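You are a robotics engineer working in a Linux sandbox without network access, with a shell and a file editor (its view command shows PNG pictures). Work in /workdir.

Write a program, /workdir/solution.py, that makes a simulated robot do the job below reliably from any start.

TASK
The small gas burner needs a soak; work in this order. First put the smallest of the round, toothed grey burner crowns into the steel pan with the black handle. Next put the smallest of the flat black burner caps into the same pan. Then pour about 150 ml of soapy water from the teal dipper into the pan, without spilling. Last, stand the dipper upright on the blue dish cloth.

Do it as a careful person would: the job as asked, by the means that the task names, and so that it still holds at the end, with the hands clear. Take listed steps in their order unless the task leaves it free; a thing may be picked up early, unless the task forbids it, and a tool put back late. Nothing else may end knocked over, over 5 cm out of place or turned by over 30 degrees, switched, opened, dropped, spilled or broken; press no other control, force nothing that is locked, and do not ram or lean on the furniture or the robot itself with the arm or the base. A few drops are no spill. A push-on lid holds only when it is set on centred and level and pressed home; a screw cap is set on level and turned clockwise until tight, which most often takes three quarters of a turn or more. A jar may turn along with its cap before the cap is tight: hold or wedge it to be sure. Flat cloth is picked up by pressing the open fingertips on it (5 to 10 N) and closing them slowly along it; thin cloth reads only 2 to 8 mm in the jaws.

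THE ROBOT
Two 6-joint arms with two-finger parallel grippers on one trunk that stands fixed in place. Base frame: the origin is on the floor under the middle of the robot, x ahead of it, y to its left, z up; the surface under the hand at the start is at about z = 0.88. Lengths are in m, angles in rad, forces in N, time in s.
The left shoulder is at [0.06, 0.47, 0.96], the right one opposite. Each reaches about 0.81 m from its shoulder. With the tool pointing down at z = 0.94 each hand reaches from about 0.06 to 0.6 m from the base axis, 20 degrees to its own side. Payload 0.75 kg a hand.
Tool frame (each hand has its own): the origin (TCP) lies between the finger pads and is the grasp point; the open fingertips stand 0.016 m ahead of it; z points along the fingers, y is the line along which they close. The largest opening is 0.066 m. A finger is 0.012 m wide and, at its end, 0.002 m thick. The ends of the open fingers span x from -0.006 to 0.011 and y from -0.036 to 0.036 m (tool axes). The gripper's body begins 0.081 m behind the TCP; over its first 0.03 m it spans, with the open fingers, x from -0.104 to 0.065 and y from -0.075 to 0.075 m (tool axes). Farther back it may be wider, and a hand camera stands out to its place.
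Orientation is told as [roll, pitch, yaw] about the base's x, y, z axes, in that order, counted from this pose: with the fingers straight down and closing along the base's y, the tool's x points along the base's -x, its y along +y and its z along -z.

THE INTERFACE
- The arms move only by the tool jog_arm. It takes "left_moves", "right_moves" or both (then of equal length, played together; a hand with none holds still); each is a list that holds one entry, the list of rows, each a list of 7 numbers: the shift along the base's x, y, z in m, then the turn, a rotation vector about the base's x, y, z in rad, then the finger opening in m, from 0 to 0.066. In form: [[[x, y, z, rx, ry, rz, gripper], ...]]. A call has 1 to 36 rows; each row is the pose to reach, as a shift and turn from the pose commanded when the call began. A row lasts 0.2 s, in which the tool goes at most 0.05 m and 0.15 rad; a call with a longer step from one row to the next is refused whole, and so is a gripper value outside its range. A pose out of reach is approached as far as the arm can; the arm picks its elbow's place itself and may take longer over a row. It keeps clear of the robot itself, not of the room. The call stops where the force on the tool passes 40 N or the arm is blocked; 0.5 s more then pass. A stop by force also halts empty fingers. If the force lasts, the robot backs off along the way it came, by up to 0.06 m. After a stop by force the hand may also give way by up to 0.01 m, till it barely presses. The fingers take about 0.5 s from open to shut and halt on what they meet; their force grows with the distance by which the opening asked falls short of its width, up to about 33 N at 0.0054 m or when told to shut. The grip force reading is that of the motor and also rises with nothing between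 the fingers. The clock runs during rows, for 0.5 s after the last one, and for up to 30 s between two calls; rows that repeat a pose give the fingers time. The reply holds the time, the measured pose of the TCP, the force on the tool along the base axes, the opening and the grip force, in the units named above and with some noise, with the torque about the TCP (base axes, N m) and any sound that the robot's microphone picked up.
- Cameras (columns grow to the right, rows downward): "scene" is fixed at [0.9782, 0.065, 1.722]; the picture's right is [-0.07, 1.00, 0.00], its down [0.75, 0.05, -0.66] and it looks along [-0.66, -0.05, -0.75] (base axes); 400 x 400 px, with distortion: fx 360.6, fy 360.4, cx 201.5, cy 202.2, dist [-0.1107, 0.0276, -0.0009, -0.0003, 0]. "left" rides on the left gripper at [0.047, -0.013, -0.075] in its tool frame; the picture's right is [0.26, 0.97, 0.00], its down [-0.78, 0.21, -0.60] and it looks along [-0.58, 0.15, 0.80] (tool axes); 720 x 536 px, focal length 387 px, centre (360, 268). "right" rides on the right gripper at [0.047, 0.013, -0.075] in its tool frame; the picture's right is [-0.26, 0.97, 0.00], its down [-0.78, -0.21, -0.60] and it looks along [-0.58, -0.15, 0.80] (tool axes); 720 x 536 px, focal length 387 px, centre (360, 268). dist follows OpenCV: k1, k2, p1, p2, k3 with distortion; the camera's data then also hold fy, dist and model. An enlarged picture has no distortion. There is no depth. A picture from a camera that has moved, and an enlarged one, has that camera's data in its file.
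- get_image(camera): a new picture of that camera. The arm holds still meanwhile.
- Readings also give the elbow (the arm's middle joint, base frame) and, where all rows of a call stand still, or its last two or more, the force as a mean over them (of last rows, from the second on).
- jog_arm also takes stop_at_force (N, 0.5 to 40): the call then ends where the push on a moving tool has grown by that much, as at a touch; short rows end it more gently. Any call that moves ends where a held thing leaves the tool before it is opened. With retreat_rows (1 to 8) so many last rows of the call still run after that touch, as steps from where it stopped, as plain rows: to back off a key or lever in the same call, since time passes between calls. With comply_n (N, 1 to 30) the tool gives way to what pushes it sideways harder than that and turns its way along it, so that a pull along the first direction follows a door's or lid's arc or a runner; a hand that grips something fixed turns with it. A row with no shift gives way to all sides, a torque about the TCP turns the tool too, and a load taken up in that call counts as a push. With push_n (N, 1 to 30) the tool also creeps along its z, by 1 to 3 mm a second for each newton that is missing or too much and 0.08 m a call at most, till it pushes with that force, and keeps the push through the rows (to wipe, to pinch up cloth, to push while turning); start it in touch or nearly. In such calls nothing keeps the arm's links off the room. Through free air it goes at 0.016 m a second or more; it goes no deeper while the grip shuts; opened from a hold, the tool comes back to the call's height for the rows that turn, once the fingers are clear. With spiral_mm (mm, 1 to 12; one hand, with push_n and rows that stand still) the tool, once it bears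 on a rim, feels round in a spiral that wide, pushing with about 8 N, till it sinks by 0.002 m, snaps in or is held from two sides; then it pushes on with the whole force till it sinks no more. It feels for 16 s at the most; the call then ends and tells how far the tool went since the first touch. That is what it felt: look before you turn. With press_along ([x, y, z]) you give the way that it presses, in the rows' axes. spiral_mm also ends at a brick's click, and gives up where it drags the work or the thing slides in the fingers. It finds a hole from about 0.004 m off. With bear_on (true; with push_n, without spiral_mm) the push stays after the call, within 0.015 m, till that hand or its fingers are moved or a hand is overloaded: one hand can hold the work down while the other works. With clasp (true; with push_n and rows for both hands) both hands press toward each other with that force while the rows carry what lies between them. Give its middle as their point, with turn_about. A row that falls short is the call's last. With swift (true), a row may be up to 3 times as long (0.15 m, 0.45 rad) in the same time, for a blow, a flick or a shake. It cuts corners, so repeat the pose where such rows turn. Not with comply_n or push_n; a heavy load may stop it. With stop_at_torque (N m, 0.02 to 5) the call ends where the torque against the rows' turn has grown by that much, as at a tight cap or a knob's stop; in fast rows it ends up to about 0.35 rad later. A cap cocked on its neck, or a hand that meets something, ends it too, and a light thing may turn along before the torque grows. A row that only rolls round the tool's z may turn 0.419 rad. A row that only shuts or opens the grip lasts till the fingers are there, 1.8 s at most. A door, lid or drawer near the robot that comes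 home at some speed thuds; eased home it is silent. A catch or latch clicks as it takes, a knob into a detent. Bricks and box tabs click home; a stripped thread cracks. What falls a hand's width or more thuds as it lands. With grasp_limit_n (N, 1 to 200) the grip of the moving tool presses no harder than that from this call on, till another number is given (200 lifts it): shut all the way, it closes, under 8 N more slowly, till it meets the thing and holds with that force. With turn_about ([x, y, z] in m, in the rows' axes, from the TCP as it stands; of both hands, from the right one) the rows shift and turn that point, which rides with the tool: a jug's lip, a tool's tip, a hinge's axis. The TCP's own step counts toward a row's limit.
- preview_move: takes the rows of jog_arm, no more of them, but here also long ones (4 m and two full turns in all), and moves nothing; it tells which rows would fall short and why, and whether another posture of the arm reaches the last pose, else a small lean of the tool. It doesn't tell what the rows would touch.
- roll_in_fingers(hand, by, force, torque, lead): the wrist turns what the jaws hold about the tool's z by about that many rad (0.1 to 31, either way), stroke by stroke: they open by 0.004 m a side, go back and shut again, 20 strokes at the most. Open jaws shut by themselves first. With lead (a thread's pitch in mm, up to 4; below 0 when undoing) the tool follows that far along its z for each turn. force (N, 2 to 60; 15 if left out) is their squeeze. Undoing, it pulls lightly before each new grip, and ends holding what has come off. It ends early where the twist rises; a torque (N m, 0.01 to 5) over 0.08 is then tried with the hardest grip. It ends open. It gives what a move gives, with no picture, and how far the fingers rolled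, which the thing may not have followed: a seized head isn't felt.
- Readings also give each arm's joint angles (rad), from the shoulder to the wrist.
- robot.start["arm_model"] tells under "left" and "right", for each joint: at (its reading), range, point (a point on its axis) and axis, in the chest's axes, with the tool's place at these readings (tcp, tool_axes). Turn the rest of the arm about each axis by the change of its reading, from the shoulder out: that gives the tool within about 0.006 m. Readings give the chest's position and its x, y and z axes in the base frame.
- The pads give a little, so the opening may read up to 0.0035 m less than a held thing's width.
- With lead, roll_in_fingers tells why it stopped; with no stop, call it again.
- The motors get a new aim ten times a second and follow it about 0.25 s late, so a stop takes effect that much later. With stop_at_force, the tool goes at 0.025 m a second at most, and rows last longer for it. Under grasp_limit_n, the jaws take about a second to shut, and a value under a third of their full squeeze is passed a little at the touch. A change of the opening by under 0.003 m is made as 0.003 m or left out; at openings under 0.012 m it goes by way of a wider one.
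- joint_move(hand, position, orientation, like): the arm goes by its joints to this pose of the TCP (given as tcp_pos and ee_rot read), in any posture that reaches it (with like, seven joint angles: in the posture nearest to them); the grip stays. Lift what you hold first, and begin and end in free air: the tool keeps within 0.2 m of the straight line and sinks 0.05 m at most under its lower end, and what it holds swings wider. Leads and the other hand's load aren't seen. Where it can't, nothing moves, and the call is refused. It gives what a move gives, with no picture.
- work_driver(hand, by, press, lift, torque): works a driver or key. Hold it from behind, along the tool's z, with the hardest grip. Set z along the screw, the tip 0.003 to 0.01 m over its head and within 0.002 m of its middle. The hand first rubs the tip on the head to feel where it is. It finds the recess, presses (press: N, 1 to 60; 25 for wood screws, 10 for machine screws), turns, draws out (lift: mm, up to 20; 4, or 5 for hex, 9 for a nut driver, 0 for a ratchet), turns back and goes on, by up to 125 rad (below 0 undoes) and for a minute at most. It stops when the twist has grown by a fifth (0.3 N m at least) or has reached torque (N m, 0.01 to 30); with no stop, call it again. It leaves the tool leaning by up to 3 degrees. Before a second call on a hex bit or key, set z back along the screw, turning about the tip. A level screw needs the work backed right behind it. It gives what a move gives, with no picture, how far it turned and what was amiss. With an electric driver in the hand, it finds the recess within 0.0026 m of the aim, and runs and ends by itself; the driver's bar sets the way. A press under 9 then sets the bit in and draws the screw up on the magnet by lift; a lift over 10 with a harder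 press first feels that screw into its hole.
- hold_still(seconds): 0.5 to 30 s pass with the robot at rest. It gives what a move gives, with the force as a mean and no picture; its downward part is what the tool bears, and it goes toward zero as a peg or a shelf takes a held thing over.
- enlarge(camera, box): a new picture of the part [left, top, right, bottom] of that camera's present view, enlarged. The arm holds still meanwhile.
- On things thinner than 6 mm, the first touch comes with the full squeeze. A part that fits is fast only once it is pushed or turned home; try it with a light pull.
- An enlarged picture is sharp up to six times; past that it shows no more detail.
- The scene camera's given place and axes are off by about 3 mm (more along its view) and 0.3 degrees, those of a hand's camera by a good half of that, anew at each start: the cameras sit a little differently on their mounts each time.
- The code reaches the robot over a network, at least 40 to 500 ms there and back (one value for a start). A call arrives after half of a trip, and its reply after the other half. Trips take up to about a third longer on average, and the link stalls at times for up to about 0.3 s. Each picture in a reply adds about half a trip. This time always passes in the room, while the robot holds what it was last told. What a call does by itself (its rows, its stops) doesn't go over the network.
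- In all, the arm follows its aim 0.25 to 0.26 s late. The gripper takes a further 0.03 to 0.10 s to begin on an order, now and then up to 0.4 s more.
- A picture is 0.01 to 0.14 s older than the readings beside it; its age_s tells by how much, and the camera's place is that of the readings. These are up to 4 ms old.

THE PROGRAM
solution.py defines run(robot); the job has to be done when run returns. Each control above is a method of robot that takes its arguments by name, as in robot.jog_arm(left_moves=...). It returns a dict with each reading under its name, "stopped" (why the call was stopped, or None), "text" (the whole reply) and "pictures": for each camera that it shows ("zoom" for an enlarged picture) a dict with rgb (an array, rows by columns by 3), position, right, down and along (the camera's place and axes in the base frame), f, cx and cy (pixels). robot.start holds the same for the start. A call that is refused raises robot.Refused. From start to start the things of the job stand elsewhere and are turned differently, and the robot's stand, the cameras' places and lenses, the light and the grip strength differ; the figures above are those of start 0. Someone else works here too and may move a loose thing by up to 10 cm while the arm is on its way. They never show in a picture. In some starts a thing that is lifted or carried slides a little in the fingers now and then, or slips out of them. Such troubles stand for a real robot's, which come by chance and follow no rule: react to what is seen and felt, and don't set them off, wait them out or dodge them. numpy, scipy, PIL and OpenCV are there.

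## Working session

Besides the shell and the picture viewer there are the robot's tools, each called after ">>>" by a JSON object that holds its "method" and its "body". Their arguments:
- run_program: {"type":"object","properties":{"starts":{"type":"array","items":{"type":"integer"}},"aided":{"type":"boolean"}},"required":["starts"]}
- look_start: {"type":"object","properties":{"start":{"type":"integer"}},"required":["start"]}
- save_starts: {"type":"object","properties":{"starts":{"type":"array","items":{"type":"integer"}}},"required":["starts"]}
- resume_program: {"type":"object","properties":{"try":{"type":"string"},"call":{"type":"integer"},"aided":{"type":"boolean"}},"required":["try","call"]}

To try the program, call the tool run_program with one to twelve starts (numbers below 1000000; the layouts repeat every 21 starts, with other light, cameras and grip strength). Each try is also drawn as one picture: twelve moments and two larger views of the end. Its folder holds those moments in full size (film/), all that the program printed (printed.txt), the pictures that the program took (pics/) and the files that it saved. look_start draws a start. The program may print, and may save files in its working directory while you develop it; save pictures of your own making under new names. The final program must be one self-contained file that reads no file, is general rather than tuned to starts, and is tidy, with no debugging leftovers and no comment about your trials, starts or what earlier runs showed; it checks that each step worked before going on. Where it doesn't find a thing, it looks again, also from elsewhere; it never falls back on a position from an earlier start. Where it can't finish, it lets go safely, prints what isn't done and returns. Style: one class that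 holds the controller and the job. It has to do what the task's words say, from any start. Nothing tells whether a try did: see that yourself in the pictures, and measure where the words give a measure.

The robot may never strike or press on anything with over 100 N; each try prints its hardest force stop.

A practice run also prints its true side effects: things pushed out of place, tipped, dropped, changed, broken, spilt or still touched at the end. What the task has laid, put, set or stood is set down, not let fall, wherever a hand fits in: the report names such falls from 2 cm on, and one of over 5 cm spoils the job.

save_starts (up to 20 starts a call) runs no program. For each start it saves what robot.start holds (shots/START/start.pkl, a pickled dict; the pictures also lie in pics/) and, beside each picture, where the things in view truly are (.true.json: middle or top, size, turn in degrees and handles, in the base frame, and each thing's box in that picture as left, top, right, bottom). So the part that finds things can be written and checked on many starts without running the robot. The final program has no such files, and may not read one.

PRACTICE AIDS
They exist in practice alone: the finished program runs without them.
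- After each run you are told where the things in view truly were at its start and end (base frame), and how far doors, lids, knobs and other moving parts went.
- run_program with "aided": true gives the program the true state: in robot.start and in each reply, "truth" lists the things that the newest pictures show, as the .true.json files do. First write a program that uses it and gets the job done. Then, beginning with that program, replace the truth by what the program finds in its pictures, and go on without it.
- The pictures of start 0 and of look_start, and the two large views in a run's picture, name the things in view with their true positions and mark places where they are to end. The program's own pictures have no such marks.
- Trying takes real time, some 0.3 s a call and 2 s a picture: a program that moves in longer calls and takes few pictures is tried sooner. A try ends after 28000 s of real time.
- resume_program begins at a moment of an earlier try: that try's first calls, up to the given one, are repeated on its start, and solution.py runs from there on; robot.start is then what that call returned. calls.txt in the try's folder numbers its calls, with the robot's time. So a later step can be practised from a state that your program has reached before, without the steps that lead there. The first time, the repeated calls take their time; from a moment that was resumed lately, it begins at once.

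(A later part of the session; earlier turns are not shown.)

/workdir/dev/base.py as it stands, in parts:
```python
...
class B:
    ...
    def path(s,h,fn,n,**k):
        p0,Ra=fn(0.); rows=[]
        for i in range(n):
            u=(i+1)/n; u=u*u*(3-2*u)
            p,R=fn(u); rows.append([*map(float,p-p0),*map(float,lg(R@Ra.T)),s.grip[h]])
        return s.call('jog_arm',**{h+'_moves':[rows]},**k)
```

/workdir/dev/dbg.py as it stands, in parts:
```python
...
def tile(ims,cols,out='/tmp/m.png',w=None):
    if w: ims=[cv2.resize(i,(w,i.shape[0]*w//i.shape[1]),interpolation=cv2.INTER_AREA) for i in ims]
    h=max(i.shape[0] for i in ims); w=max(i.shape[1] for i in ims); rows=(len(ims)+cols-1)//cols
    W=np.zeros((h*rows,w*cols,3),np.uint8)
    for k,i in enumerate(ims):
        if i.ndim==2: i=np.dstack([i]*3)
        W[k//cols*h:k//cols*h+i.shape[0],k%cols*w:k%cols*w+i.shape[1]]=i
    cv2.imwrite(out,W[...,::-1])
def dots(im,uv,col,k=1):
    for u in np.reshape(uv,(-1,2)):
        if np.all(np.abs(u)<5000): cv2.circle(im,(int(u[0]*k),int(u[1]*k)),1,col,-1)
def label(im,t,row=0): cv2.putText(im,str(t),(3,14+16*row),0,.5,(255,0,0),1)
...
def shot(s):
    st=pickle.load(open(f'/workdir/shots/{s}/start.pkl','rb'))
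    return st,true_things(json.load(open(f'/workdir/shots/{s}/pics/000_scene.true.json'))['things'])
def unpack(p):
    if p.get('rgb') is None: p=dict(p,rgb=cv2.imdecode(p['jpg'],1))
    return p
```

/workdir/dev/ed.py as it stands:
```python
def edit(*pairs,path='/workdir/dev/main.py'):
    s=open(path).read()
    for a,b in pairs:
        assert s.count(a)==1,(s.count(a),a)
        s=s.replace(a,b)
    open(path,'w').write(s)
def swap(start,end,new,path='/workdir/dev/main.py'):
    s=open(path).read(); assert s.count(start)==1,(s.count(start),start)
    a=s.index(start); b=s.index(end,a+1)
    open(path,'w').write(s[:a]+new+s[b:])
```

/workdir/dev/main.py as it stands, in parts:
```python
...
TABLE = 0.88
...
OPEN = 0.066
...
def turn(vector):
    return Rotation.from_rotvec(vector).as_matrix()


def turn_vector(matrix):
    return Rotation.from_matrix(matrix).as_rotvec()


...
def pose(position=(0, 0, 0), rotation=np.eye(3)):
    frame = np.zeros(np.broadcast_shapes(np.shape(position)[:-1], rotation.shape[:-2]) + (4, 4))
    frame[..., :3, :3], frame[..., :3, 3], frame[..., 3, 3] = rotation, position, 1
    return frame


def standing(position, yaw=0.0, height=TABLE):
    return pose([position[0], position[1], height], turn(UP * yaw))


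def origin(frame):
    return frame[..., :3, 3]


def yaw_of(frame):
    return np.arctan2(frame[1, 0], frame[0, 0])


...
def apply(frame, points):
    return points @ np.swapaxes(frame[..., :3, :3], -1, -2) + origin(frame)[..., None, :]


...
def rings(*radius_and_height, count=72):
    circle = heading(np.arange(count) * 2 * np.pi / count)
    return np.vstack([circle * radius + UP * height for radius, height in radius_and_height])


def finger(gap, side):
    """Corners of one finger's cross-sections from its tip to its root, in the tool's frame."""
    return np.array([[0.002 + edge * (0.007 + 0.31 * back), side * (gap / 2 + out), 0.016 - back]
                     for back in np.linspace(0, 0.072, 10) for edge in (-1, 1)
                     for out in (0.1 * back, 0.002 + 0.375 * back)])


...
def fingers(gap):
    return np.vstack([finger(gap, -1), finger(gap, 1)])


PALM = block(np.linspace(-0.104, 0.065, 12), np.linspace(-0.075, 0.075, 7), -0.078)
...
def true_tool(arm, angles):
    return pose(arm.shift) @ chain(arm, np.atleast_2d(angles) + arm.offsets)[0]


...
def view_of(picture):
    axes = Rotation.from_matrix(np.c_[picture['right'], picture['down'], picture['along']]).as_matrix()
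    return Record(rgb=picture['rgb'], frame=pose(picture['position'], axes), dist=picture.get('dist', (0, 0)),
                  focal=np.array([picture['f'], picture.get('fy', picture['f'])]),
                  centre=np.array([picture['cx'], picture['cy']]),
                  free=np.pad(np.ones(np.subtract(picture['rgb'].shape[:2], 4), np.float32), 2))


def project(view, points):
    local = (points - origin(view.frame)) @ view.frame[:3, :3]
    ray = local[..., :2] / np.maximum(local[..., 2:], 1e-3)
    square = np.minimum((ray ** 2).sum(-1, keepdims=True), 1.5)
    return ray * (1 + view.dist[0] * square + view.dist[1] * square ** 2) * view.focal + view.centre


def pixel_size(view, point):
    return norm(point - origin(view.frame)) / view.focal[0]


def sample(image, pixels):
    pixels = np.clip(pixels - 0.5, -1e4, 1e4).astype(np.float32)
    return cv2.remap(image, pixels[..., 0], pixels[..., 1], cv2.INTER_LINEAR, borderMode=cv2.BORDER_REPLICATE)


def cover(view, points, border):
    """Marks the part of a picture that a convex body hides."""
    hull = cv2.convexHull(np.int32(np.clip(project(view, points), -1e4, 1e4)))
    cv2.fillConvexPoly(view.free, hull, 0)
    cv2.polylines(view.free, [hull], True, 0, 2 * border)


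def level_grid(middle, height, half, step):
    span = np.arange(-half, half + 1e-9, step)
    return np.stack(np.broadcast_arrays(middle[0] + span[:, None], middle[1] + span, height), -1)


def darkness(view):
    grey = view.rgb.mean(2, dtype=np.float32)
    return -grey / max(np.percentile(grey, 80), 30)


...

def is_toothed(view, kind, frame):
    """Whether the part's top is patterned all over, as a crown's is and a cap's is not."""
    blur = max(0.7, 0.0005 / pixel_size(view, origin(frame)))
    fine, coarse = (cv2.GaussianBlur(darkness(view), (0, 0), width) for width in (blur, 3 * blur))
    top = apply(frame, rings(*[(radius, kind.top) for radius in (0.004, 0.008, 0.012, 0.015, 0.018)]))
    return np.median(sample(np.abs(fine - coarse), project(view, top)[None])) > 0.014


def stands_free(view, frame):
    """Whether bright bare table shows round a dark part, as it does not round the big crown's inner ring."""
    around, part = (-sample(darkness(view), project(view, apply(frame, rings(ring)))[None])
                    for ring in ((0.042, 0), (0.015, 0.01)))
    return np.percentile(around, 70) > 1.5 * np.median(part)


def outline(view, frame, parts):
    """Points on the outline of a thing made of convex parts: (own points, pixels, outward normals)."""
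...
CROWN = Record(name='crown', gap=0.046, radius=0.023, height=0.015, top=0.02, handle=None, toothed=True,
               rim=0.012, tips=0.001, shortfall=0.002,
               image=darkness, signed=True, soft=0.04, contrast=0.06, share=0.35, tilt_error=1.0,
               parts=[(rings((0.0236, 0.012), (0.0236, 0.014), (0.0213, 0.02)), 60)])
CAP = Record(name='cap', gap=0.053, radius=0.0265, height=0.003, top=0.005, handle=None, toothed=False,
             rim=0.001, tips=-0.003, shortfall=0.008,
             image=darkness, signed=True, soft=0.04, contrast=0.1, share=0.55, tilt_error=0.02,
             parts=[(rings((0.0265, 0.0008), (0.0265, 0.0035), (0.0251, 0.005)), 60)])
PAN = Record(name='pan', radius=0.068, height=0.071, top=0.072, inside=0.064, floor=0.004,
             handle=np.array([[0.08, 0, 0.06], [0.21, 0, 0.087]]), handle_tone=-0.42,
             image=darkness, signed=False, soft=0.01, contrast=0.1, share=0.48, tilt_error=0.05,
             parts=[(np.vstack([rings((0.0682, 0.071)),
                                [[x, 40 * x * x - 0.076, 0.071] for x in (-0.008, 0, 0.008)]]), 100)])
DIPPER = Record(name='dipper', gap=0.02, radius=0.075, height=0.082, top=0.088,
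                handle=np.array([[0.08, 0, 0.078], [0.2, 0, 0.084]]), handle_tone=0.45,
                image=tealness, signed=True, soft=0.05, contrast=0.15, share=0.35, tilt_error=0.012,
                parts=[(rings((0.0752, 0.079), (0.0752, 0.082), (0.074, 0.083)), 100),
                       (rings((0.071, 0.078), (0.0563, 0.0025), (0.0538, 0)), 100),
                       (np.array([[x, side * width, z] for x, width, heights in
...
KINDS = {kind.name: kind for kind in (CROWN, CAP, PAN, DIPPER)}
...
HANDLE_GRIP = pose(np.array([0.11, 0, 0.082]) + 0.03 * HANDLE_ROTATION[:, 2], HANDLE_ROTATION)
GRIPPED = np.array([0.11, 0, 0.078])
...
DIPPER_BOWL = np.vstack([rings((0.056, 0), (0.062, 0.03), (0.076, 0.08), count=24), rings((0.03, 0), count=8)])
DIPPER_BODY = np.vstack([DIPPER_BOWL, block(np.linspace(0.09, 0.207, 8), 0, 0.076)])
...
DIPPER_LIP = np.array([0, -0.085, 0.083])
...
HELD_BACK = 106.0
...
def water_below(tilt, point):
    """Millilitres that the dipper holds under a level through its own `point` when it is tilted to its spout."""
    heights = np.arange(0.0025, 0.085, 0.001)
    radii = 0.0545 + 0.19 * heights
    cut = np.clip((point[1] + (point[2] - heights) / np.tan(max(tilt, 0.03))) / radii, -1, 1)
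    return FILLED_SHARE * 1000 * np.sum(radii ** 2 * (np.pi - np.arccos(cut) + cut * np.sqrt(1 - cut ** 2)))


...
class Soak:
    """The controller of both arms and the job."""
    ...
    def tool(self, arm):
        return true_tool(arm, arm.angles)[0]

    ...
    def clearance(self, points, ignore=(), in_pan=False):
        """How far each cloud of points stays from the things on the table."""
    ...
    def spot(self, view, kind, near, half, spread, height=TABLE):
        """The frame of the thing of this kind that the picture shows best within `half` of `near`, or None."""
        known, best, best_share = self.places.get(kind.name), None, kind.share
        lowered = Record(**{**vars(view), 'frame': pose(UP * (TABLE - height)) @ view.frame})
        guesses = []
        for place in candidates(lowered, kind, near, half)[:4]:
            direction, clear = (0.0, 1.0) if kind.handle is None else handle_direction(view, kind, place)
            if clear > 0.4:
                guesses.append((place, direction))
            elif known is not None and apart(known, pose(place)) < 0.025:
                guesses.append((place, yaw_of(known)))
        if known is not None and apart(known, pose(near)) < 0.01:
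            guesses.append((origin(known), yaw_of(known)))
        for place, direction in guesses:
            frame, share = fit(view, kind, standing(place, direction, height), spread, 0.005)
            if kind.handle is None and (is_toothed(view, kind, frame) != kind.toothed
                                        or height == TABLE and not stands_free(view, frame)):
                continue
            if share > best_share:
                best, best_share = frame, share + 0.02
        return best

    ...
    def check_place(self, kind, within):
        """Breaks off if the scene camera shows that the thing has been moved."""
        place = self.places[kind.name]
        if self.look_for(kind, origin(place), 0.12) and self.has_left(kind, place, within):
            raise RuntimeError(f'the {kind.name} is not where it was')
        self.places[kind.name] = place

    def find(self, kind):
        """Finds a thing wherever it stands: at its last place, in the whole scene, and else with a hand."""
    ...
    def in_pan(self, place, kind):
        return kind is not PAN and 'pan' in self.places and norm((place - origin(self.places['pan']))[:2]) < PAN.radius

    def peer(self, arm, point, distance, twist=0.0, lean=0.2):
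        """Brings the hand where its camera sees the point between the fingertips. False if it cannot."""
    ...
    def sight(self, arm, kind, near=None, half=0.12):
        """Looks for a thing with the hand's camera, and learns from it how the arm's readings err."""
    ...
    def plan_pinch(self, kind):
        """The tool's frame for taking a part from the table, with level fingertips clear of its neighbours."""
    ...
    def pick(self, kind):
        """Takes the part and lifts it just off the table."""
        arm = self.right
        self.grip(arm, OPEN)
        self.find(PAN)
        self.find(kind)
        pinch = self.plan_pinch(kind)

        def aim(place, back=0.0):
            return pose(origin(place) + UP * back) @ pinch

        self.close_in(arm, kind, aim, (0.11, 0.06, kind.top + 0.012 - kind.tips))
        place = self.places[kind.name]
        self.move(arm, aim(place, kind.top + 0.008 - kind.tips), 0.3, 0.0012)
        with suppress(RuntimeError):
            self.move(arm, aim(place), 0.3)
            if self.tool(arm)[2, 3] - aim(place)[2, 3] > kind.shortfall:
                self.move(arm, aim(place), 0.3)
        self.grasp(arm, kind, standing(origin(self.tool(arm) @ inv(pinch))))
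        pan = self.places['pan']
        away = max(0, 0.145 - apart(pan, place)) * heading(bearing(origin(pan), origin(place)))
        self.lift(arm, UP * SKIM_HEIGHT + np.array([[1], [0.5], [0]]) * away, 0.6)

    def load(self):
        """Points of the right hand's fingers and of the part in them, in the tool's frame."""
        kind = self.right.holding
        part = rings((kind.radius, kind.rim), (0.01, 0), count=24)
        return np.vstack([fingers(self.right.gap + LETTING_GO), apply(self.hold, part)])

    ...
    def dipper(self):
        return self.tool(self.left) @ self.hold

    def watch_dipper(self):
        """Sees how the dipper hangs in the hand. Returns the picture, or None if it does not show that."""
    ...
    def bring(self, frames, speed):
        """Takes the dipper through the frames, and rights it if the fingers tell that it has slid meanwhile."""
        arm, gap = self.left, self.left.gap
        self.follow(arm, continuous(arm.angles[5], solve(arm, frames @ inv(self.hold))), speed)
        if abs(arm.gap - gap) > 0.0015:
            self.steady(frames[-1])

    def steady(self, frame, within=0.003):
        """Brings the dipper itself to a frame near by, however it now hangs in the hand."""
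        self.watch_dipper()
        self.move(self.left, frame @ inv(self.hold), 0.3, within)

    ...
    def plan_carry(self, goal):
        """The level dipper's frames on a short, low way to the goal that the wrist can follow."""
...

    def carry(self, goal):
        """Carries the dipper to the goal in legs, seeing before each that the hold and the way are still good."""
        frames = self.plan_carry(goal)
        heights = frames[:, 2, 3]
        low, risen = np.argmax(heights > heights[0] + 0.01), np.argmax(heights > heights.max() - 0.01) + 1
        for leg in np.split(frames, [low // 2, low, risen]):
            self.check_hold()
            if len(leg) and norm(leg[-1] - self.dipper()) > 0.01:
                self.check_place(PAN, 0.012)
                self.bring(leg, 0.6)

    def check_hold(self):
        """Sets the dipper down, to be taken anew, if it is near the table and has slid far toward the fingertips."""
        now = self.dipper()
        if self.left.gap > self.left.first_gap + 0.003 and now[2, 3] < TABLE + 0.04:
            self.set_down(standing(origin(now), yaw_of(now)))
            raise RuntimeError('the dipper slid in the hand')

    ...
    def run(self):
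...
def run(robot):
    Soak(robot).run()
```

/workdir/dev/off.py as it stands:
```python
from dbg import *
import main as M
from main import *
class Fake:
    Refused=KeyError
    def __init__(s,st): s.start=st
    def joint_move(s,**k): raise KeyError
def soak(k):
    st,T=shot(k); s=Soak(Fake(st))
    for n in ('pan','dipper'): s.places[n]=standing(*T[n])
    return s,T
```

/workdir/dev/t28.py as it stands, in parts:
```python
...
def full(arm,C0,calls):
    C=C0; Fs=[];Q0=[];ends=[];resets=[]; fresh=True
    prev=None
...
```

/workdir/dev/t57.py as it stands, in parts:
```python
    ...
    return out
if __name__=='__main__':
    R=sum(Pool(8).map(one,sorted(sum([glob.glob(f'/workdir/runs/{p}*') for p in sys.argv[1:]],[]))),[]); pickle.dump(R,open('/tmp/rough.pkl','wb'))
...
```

```bash
cd /workdir/dev; cat > fix22.py <<'E'
from ed import *
swap("def is_toothed(view, kind, frame):","def stands_free(",'''def pattern(view, point):
    """How strongly the picture is patterned at the fineness that a crown's teeth have at this point."""
    blur = max(0.7, 0.0005 / pixel_size(view, point))
    fine, coarse = (cv2.GaussianBlur(darkness(view), (0, 0), width) for width in (blur, 3 * blur))
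    return np.abs(fine - coarse)


def is_toothed(view, kind, frame):
    """Whether the part's top is patterned all over, as a crown's is and a cap's is not."""
    top = apply(frame, rings(*[(radius, kind.top) for radius in (0.004, 0.008, 0.012, 0.015, 0.018)]))
    return np.median(sample(pattern(view, origin(frame)), project(view, top)[None])) > 0.014


def onto_teeth(view, kind, place):
    """The place near by at which a crown covers the most pattern; its outline alone may lead to its shadow."""
    cells = level_grid(place, place[2], 2 * kind.radius, 0.001)
    disc = np.float32(norm(level_grid((0, 0), 0, kind.radius, 0.001), axis=-1) < kind.radius)
    patterned = np.minimum(sample(pattern(view, place), project(view, cells)), 0.03)
    return cells.reshape(-1, 3)[np.argmax(cv2.filter2D(patterned, -1, disc, borderType=cv2.BORDER_CONSTANT))]


''')
edit(("""            if clear > 0.4:
                guesses.append((place, direction))
""","""            if clear > 0.4:
                guesses.append((onto_teeth(lowered, kind, place) if kind is CROWN else place, direction))
"""))
E
cat > t61.py <<'E'
from off import *
np.set_printoptions(precision=1,suppress=True,linewidth=220)
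D=pickle.load(open('/tmp/parts.pkl','rb')); s,_=soak(0); s.places={}
E={'crown':{},'cap':{}}
for k,nm,p,fr,near,half,true in D:
    v=view_of(p); v.frame=fr
    f=s.spot(v,KINDS[nm],near,half,(0.01,0.01,1e-6,1e-6,1e-6,0.05))
    if f is None: print(k,k%21,nm,'none'); continue
    E[nm][k]=(origin(f)-true)[:2]*1e3
d={k:E['crown'][k]-E['cap'][k] for k in E['crown'] if k in E['cap']}
print({k:v for k,v in d.items() if norm(v)>4.5}); print(len(d),np.mean(list(d.values()),0),np.std(list(d.values()),0))
E
python t61.py; python fix22.py; python t61.py
```

```text
{171: array([5.4, 0.5]), 161: array([20.7,  2.2]), 150: array([3.7, 4.2]), 140: array([7.8, 6.9]), 130: array([ 4.4, 11.4]), 119: array([ 9.1, -5.6]), 114: array([24.3,  0.4]), 108: array([ 7.9, -9. ]), 66: array([5.8, 2.5])}
65 [0.6 0.1] [4.6 2.4]
{119: array([-4.6,  0.3]), 108: array([-5.2,  2.5])}
65 [-1.  -0.1] [0.9 0.9]
```

```bash
cd /workdir/dev; cat > t62.py <<'E'
# the crown in hand pictures: does centring on the teeth agree with the earlier fits?
from off import *
import glob,re,sys,os
np.set_printoptions(precision=1,suppress=True,linewidth=220)
R=[]
for d in sorted(sum([glob.glob(f'/workdir/runs/{p}*') for p in sys.argv[1:]],[])):
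    L=pickle.load(open(d+'/log.pkl','rb')); F=pickle.load(open(d+'/fits.pkl','rb'))
    st=dict(L[0][2]); st['pictures']={c:unpack(p) for c,p in st['pictures'].items()}; s=Soak(Fake(st))
    for n in sorted({f[0] for f in F if f[1]=='crown'}):
        if 'right' not in L[n][2]['pictures']: continue
        f=max([f for f in F if f[0]==n and f[1]=='crown'],key=lambda f:f[5])
        if f[5]<.35: continue
        v=view_of(unpack(L[n][2]['pictures']['right'])); v.frame=f[2]; tool=f[2]@inv(s.right.mount)
        for side in (-1,1): cover(v,apply(tool,finger(.066,side)),12)
        h=f[3][2,3]; pan=h>.882; s.places={}
        spread=(0.01,0.01,0.008,0.15,0.15,0.05) if pan else (.01,.01,.004,.02,.02,.05)
        g=s.spot(v,CROWN,origin(f[3]),.045 if pan else .12,spread,h)
        e=np.full(2,np.nan) if g is None else (origin(g)-origin(f[4]))[:2]*1e3
        R.append((pan,norm(e)))
        if not norm(e)<2: print(d[-12:],n,pan,e,f'{f[5]:.2f}')
R=np.array(R); print(len(R),R[:,0].sum())
E
python t62.py 035 036 038
```

```text
035_start130 34 False [69.2 75.6] 0.92
035_start133 65 True [2.3 0.5] 0.73
035_start136 55 True [2.1 0.7] 0.78
035_start139 33 False [-95.   17.1] 0.92
035_start139 35 False [-95.2  17.1] 0.90
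035_start139 54 True [-1.2  3.9] 0.78
035_start141 55 True [7.5 8.9] 0.72
036_start143 63 False [ 4.9 72.6] 0.98
036_start143 65 False [57.4 75.1] 0.87
036_start143 98 True [-1.8 -1.5] 0.72
036_start144 31 False [-66.7 -23.9] 1.00
036_start144 35 False [-66.9 -23.8] 0.93
036_start147 52 True [-1.3  3.2] 0.77
036_start148 53 True [2.1 1. ] 0.72
036_start150 52 True [ 2.2 -0.1] 0.80
036_start152 33 False [0.7 2.6] 0.42
036_start153 56 True [5.4 9.4] 0.82
038_start160 32 False [-94.2  17.1] 0.92
038_start160 34 False [-94.5  17.5] 0.88
132 28.0
```

```bash
cd /workdir/dev; cat > t63.py <<'E'
from off import *
import sys
ims=[]
for a in sys.argv[1:]:
    r,n=a.split(':'); n=int(n); d='/workdir/runs/'+r
    L=pickle.load(open(d+'/log.pkl','rb')); F=pickle.load(open(d+'/fits.pkl','rb'))
    st=dict(L[0][2]); st['pictures']={c:unpack(p) for c,p in st['pictures'].items()}; s=Soak(Fake(st))
    f=max([f for f in F if f[0]==n and f[1]=='crown'],key=lambda f:f[5]); p=unpack(L[n][2]['pictures']['right'])
    v=view_of(p); v.frame=f[2]; tool=f[2]@inv(s.right.mount)
    for side in (-1,1): cover(v,apply(tool,finger(.066,side)),12)
    h=f[3][2,3]; pan=h>.882; s.places={}
    g=s.spot(v,CROWN,origin(f[3]),.045 if pan else .12,(0.01,0.01,0.008,0.15,0.15,0.05) if pan else (.01,.01,.004,.02,.02,.05),h)
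    c=project(v,origin(f[4])).astype(int); h=90
    im=cv2.copyMakeBorder(p['rgb'],h,h,h,h,0)[c[1]:c[1]+2*h,c[0]:c[0]+2*h]; im=cv2.resize(im,None,fx=2,fy=2,interpolation=cv2.INTER_CUBIC); im=np.uint8(255*(im/255)**.6)
    for fr,col in ((f[4],(255,0,0)),(g,(0,255,0))): dots(im,outline(v,fr,CROWN.parts)[1][::2]-c+h,col,2)
    label(im,a[-12:]); ims.append(im)
tile(ims,4)
E
python t63.py 035_start141:55 036_start153:56 035_start139:54 036_start152:33
```

```text
(no output)
```

View /tmp/m.png

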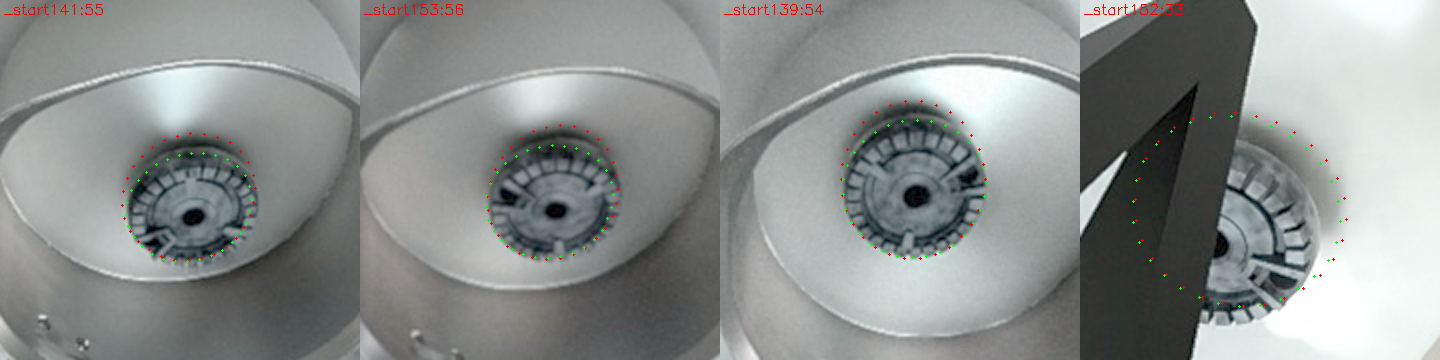

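```bash
cd /workdir/dev; cat > fix23.py <<'E'
from ed import *
edit(("""        self.find(kind)
        pinch = self.plan_pinch(kind)
""","""        self.find(kind)
        if self.peer(arm, origin(self.places[kind.name]), 0.18):
            self.sight(arm, kind)
        pinch = self.plan_pinch(kind)
"""))
swap("    def carry(self, goal):","    def check_hold(self):",'''    def carry(self, goal):
        """Carries the dipper to the goal in legs, seeing between them that the hold and the way are still good."""
        self.check_hold()
        frames = self.plan_carry(goal)
        heights = frames[:, 2, 3]
        low, risen = np.argmax(heights > heights[0] + 0.01), np.argmax(heights > heights.max() - 0.01) + 1
        for leg in np.split(frames, [low // 2, low, risen, (risen + len(frames)) // 2]):
            if len(leg) and norm(leg[-1] - self.dipper()) > 0.01:
                self.check_place(PAN, 0.012)
                self.bring(leg, 0.6)
                self.watch_dipper()
                self.check_hold()
                if apply(self.dipper(), DIPPER_BOWL)[:, 2].min() < leg[-1, 2, 3] - 0.008:
                    self.steady(leg[-1])

''')
E
python fix23.py; python - <<'E'
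from off import *
np.set_printoptions(precision=2,suppress=True)
for k in range(21):
    st,T=shot(k); print(k,' '.join(f"{n} {T[n][0][0]:.2f},{T[n][0][1]:.2f}"+(f",{np.degrees(T[n][1]):.0f}" if n in('pan','dipper') else '') for n in T), np.round(st['chest position'],3))
E
```

```text
0 pan 0.42,0.00,-171 dipper 0.38,0.20,96 cap 0.34,-0.17 crown 0.31,-0.32 cloth 0.63,0.11 [ 0.   -0.    0.96]
1 pan 0.44,-0.06,0 dipper 0.35,0.28,-104 cap 0.47,-0.20 crown 0.34,-0.26 cloth 0.63,0.11 [-0.    0.    0.96]
2 pan 0.44,-0.06,0 dipper 0.32,0.20,97 cap 0.44,-0.24 crown 0.28,-0.22 cloth 0.63,0.11 [-0.   -0.    0.96]
3 pan 0.44,-0.06,0 dipper 0.34,0.25,-99 cap 0.39,-0.27 crown 0.26,-0.13 cloth 0.63,0.11 [-0.    0.    0.96]
4 pan 0.43,-0.03,-170 dipper 0.43,0.16,-177 cap 0.40,-0.29 crown 0.47,-0.21 cloth 0.63,0.11 [ 0.   -0.    0.96]
5 pan 0.44,-0.06,0 dipper 0.30,0.21,77 cap 0.40,-0.30 crown 0.28,-0.10 cloth 0.63,0.11 [ 0.   -0.    0.96]
6 pan 0.44,0.04,0 dipper 0.28,0.32,-11 cap 0.48,-0.23 crown 0.34,-0.08 cloth 0.63,0.21 [0.   0.   0.96]
7 pan 0.44,-0.01,0 dipper 0.36,0.34,92 cap 0.42,-0.24 crown 0.27,-0.10 cloth 0.63,0.16 [-0.   -0.    0.96]
8 pan 0.44,-0.06,0 dipper 0.40,0.18,110 cap 0.49,-0.29 crown 0.44,-0.20 cloth 0.63,0.11 [0.   0.   0.96]
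9 pan 0.44,-0.06,0 dipper 0.42,0.16,173 cap 0.44,-0.20 crown 0.31,-0.14 cloth 0.63,0.11 [-0.    0.    0.96]
10 pan 0.44,-0.06,0 dipper 0.40,0.12,180 cap 0.33,-0.27 crown 0.32,-0.12 cloth 0.63,0.11 [ 0.   -0.    0.96]
11 pan 0.44,-0.06,0 dipper 0.38,0.28,-123 cap 0.48,-0.35 crown 0.36,-0.32 cloth 0.63,0.11 [0.   0.   0.96]
12 pan 0.42,-0.09,-151 dipper 0.40,0.13,110 cap 0.49,-0.33 crown 0.30,-0.32 cloth 0.63,0.06 [0.   0.   0.96]
13 pan 0.44,-0.06,0 dipper 0.29,0.18,22 cap 0.46,-0.29 crown 0.36,-0.27 cloth 0.63,0.11 [-0.   -0.    0.96]
14 pan 0.44,-0.06,0 dipper 0.33,0.27,77 cap 0.41,-0.26 crown 0.27,-0.10 cloth 0.63,0.11 [-0.   -0.    0.96]
15 pan 0.44,0.04,0 dipper 0.43,0.25,174 cap 0.40,-0.19 crown 0.31,-0.10 cloth 0.63,0.21 [-0.    0.    0.96]
16 pan 0.43,-0.00,170 dipper 0.33,0.29,74 cap 0.37,-0.24 crown 0.45,-0.21 cloth 0.63,0.16 [-0.   -0.    0.96]
17 pan 0.44,-0.06,0 dipper 0.35,0.27,-68 cap 0.37,-0.30 crown 0.39,-0.21 cloth 0.63,0.11 [ 0.   -0.    0.96]
18 pan 0.44,-0.01,0 dipper 0.29,0.26,54 cap 0.44,-0.21 crown 0.36,-0.24 cloth 0.63,0.16 [-0.   -0.    0.96]
19 pan 0.44,-0.01,0 dipper 0.36,0.30,-105 cap 0.49,-0.16 crown 0.38,-0.17 cloth 0.63,0.16 [ 0.   -0.    0.96]
20 pan 0.41,-0.08,3 dipper 0.44,0.23,-93 cap 0.40,-0.22 crown 0.43,-0.32 cloth 0.63,0.11 [0.   0.   0.96]
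```

```bash
cd /workdir/dev; cat > sim.py <<'E'
# kinematic stress test of the planners on random layouts; perception is replaced by the truth
from off import *
import sys,time,io,contextlib,traceback
np.set_printoptions(precision=3,suppress=True,linewidth=220)
ST=shot(0)[0]
def seg(kind,F): return apply(F,np.linspace(*kind.handle,12))
def foot(name,F):
    k=KINDS[name]; c=[np.r_[origin(F)[:2],k.radius]]
    if k.handle is not None: c+=[np.r_[p[:2],.013] for p in seg(k,F)]
    return np.array(c)
def gap(a,b): return (norm(a[:,None,:2]-b[None,:,:2],axis=-1)-a[:,None,2]-b[None,:,2]).min()
def layout(seed):
    r=np.random.default_rng(seed); dy=r.choice([-.05,0,0,0,0,.05,.05,.1]); U=r.uniform
    while 1:
        T={}
        T['pan']=standing((.44,-.063+dy),0.) if r.random()<.55 else standing((U(.39,.46),-.063+dy+U(-.05,.07)),U(-.55,.55)+np.pi*(r.random()<.6))
        T['dipper']=standing((U(.28,.45),U(.12,.31)+dy),U(-np.pi,np.pi))
        for n in('cap','crown'): T[n]=standing((U(.26,.5),U(-.36,-.11)+dy))
        f={n:foot(n,F) for n,F in T.items()}; ns=list(f)
        if min(gap(f[a],f[b]) for i,a in enumerate(ns) for b in ns[:i])<.028: continue
        if f['dipper'][:,0].max()>.53 or f['dipper'][:,0].min()<.2: continue
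        return T,np.array([.628,.113+dy,.88])
class Sim(Soak):
    def __init__(s,T,cloth,slide=0):
        s.T,s.cloth,s.slide=T,cloth,slide; super().__init__(Fake(ST)); s.worst={}; s.phase='survey'; s.water=560.; s.n=0; s.true_hold=None; s.high=0
        for a in(s.left,s.right): a.sights=[0]*0
    def hit(s,key,v):
        key=s.phase+':'+key; s.worst[key]=min(s.worst.get(key,1),v)
    def jog(s,arm,path):
        s.n+=1; path=np.clip(path,arm.limits[0]+.01,arm.limits[1]-.01); full=np.vstack([arm.angles,path]); fr=true_tool(arm,full)
        if norm(np.diff(origin(fr),axis=0),axis=1).max()>.05 or norm(turn_vector(fr[1:,:3,:3]@fr[:-1,:3,:3].transpose(0,2,1)),axis=1).max()>.15: s.hit('step',-1)
        fr=true_tool(arm,np.vstack([np.linspace(a,b,3) for a,b in zip(full,full[1:])]))
        pts=np.vstack([fingers(arm.gap),PALM,PALM-[0,0,.04]]); P=apply(fr,pts)
        if arm.holding is DIPPER:
            D=fr@s.true_hold; P=np.concatenate([P,apply(D,DIPPER_BODY)],1)
            if s.phase!='tip': s.hit('tilt',.2-np.arccos(D[:,2,2].min()))
        keep,s.places=s.places,s.T
        for n in s.T:
            if n==getattr(arm.holding,'name',None) or (n=='dipper' and arm is s.left): continue
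            if n=='pan' and arm is s.right: c=min(np.maximum(s.clearance(P[:,:len(fingers(0))],[m for m in s.T if m!=n]),s.clearance(P[:,:len(fingers(0))],[m for m in s.T if m!=n],True)).min(),s.clearance(P[:,len(fingers(0)):],[m for m in s.T if m!=n]).min())
            else: c=s.clearance(P,[m for m in s.T if m!=n]).min()
            if not(n==s.phase or n=='crown' and s.in_pan(origin(s.T[n]),CROWN) or n=='cap' and s.in_pan(origin(s.T[n]),CAP)): s.hit(n,c+(.003 if n=='pan' and arm is s.right else 0))
        s.places=keep
        s.hit('table',P[...,2].min()-TABLE+.006); s.hit('bowl',np.maximum(np.maximum(.505-P[...,0],s.cloth[1]+.232-P[...,1]),P[...,2]-1.03).min())
        arm.angles=path[-1].copy(); return True
    def grip(s,arm,opening):
        t=s.tool(arm)
        if arm.holding and opening>0:
            F=t@(s.true_hold if arm is s.left else s.hold); s.T[arm.holding.name]=standing(origin(F),yaw_of(F)); s.hit('drop',.03-(F[2,3]-TABLE)); 
        arm.opening,arm.holding=opening,None; arm.gap=opening
        if opening==0:
            k=DIPPER if arm is s.left else KINDS[s.phase]; arm.gap=k.gap; F=s.T.pop(k.name)
            if k is DIPPER:
                s.true_hold=inv(t)@F; s.hit('griperr',.012-norm(origin(inv(F@HANDLE_GRIP)@t))); s.hit('gripang',.15-norm(turn_vector((inv(F@HANDLE_GRIP)@t)[:3,:3]))); s.fresh=True
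    def lift(s,arm,*a):
        super().lift(arm,*a)
        if arm.holding is DIPPER: s.true_hold=s.true_hold@pose(GRIPPED,turn([0,-0.05-s.slide,0]))@pose(-GRIPPED)
    def wait(s,t): pass
    def find(s,kind): s.places[kind.name]=s.T[kind.name]
    def look_for(s,kind,*a): s.find(kind); return True
    def sight(s,arm,kind,*a): arm.sights.append(0); s.find(kind); return True
    def range_scene(s): pass
    def see_cloth(s): return s.cloth[None]
    def watch_dipper(s): s.hold=s.true_hold; return 1
    def lies_in_pan(s,kind):
        s.grip(s.right,OPEN)
        if not s.peer(s.right,origin(s.places['pan']),0.2,0,0.15): s.hit('peer',-1)
        return True
    def put_in_pan(s,kind): s.phase=kind.name; super().put_in_pan(kind)
    def pour(s): s.phase='pour'; super().pour()
    def stand_dipper(s): s.phase='stand'; super().stand_dipper()
    def gauge(s,az): return s.water
    def tip(s,az,dry,tilt):
        s.phase='tip'; super().tip(az,dry,tilt); s.phase='pour'; s.water=min(s.water,water_below(s.tipped,DIPPER_LIP)+HELD_BACK)
def one(seed,slide=0):
    T,c=layout(seed); txt=' '.join(f"{n} {F[0,3]:.2f},{F[1,3]:.2f}"+(f",{np.degrees(yaw_of(F)):.0f}" if n in('pan','dipper') else '') for n,F in T.items())
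    s=Sim(T,c,slide); out=io.StringIO()
    with contextlib.redirect_stdout(out):
        try: s.run()
        except Exception: print(traceback.format_exc()[-400:])
    o=out.getvalue().strip().split('\n'); bad={k:round(v*1e3) for k,v in s.worst.items() if v<0}
    return s,(f'{seed} {txt} cy {c[1]:.2f} | {bad} | {sorted(set(x[:60].replace("Trying again: ","") for x in o))}' if bad or len(o)>1 else None)
if __name__=='__main__':
    M.TRIES=2; a,b=map(int,sys.argv[1:3]); slide=float(sys.argv[3]) if len(sys.argv)>3 else 0; t=time.time()
    for seed in range(a,b):
        r=one(seed,slide)[1]
        if r: print(r,flush=True)
    print('done',b-a,f'{time.time()-t:.0f}s')
E
export OMP_NUM_THREADS=1 OPENBLAS_NUM_THREADS=1; (timeout 560 python sim.py 0 30 > /tmp/s0.txt 2>&1 & timeout 560 python sim.py 30 60 > /tmp/s1.txt 2>&1; wait); cat /tmp/s0.txt /tmp/s1.txt | cut -c1-330
```

```text
7 pan 0.43,0.03,174 dipper 0.29,0.39,-12 cap 0.39,-0.18 crown 0.44,-0.25 cy 0.21 | {'pour:gripang': -100} | ['Done; about 147 ml were poured.']
13 pan 0.44,0.04,0 dipper 0.33,0.35,-27 cap 0.37,-0.18 crown 0.27,-0.17 cy 0.21 | {'cap:drop': -3, 'pour:gripang': -100} | ['Done; about 147 ml were poured.']
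15 pan 0.45,0.05,166 dipper 0.36,0.26,62 cap 0.44,-0.19 crown 0.30,-0.11 cy 0.21 | {'cap:pan': -2} | ['Done; about 147 ml were poured.']
18 pan 0.44,0.04,0 dipper 0.34,0.32,39 cap 0.39,-0.16 crown 0.47,-0.16 cy 0.21 | {'cap:drop': -3, 'pour:bowl': -7} | ['Done; about 147 ml were poured.']
20 pan 0.44,0.04,0 dipper 0.30,0.32,-33 cap 0.28,-0.24 crown 0.50,-0.09 cy 0.21 | {'cap:drop': -5, 'pour:gripang': -100} | ['Done; about 147 ml were poured.']
22 pan 0.43,-0.06,179 dipper 0.32,0.32,-28 cap 0.28,-0.22 crown 0.48,-0.21 cy 0.16 | {'pour:gripang': -100} | ['Done; about 147 ml were poured.']
29 pan 0.44,0.04,0 dipper 0.37,0.27,-133 cap 0.26,-0.16 crown 0.35,-0.25 cy 0.21 | {'cap:drop': -3} | ['Done; about 147 ml were poured.']
done 30 159s
31 pan 0.44,-0.06,0 dipper 0.39,0.21,64 cap 0.27,-0.35 crown 0.30,-0.12 cy 0.11 | {'pour:bowl': -25} | ['Done; about 147 ml were poured.']
32 pan 0.42,0.05,174 dipper 0.29,0.26,39 cap 0.48,-0.26 crown 0.37,-0.06 cy 0.21 | {'cap:drop': -3} | ['Done; about 147 ml were poured.']
33 pan 0.45,0.02,-174 dipper 0.41,0.32,-107 cap 0.38,-0.20 crown 0.27,-0.23 cy 0.21 | {'crown:pan': 0} | ['Done; about 147 ml were poured.']
36 pan 0.44,-0.06,0 dipper 0.43,0.20,66 cap 0.38,-0.23 crown 0.47,-0.30 cy 0.11 | {'pour:bowl': -28} | ['Done; about 147 ml were poured.']
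39 pan 0.44,0.04,0 dipper 0.30,0.28,29 cap 0.45,-0.22 crown 0.31,-0.02 cy 0.21 | {'cap:drop': -3} | ['Done; about 147 ml were poured.']
40 pan 0.46,-0.11,12 dipper 0.36,0.18,37 cap 0.44,-0.33 crown 0.29,-0.20 cy 0.11 | {'pour:bowl': -2} | ['Done; about 147 ml were poured.']
42 pan 0.44,-0.11,0 dipper 0.34,0.25,52 cap 0.46,-0.30 crown 0.31,-0.27 cy 0.06 | {'pour:bowl': -25} | ['Done; about 147 ml were poured.']
45 pan 0.43,0.09,-166 dipper 0.44,0.31,112 cap 0.47,-0.10 crown 0.27,-0.25 cy 0.21 | {'crown:pan': -7, 'cap:pan': -4} | ['Done; about 147 ml were poured.']
50 pan 0.43,0.05,-17 dipper 0.29,0.28,-35 cap 0.32,-0.06 crown 0.36,-0.23 cy 0.16 | {'pour:gripang': -100} | ['Done; about 147 ml were poured.']
52 pan 0.44,0.04,0 dipper 0.39,0.37,-126 cap 0.47,-0.12 crown 0.37,-0.26 cy 0.21 | {'cap:drop': -3} | ['Done; about 147 ml were poured.']
53 pan 0.41,0.05,-25 dipper 0.42,0.30,179 cap 0.44,-0.24 crown 0.33,-0.16 cy 0.16 | {'cap:drop': -1} | ['Done; about 147 ml were poured.']
done 30 158s
```

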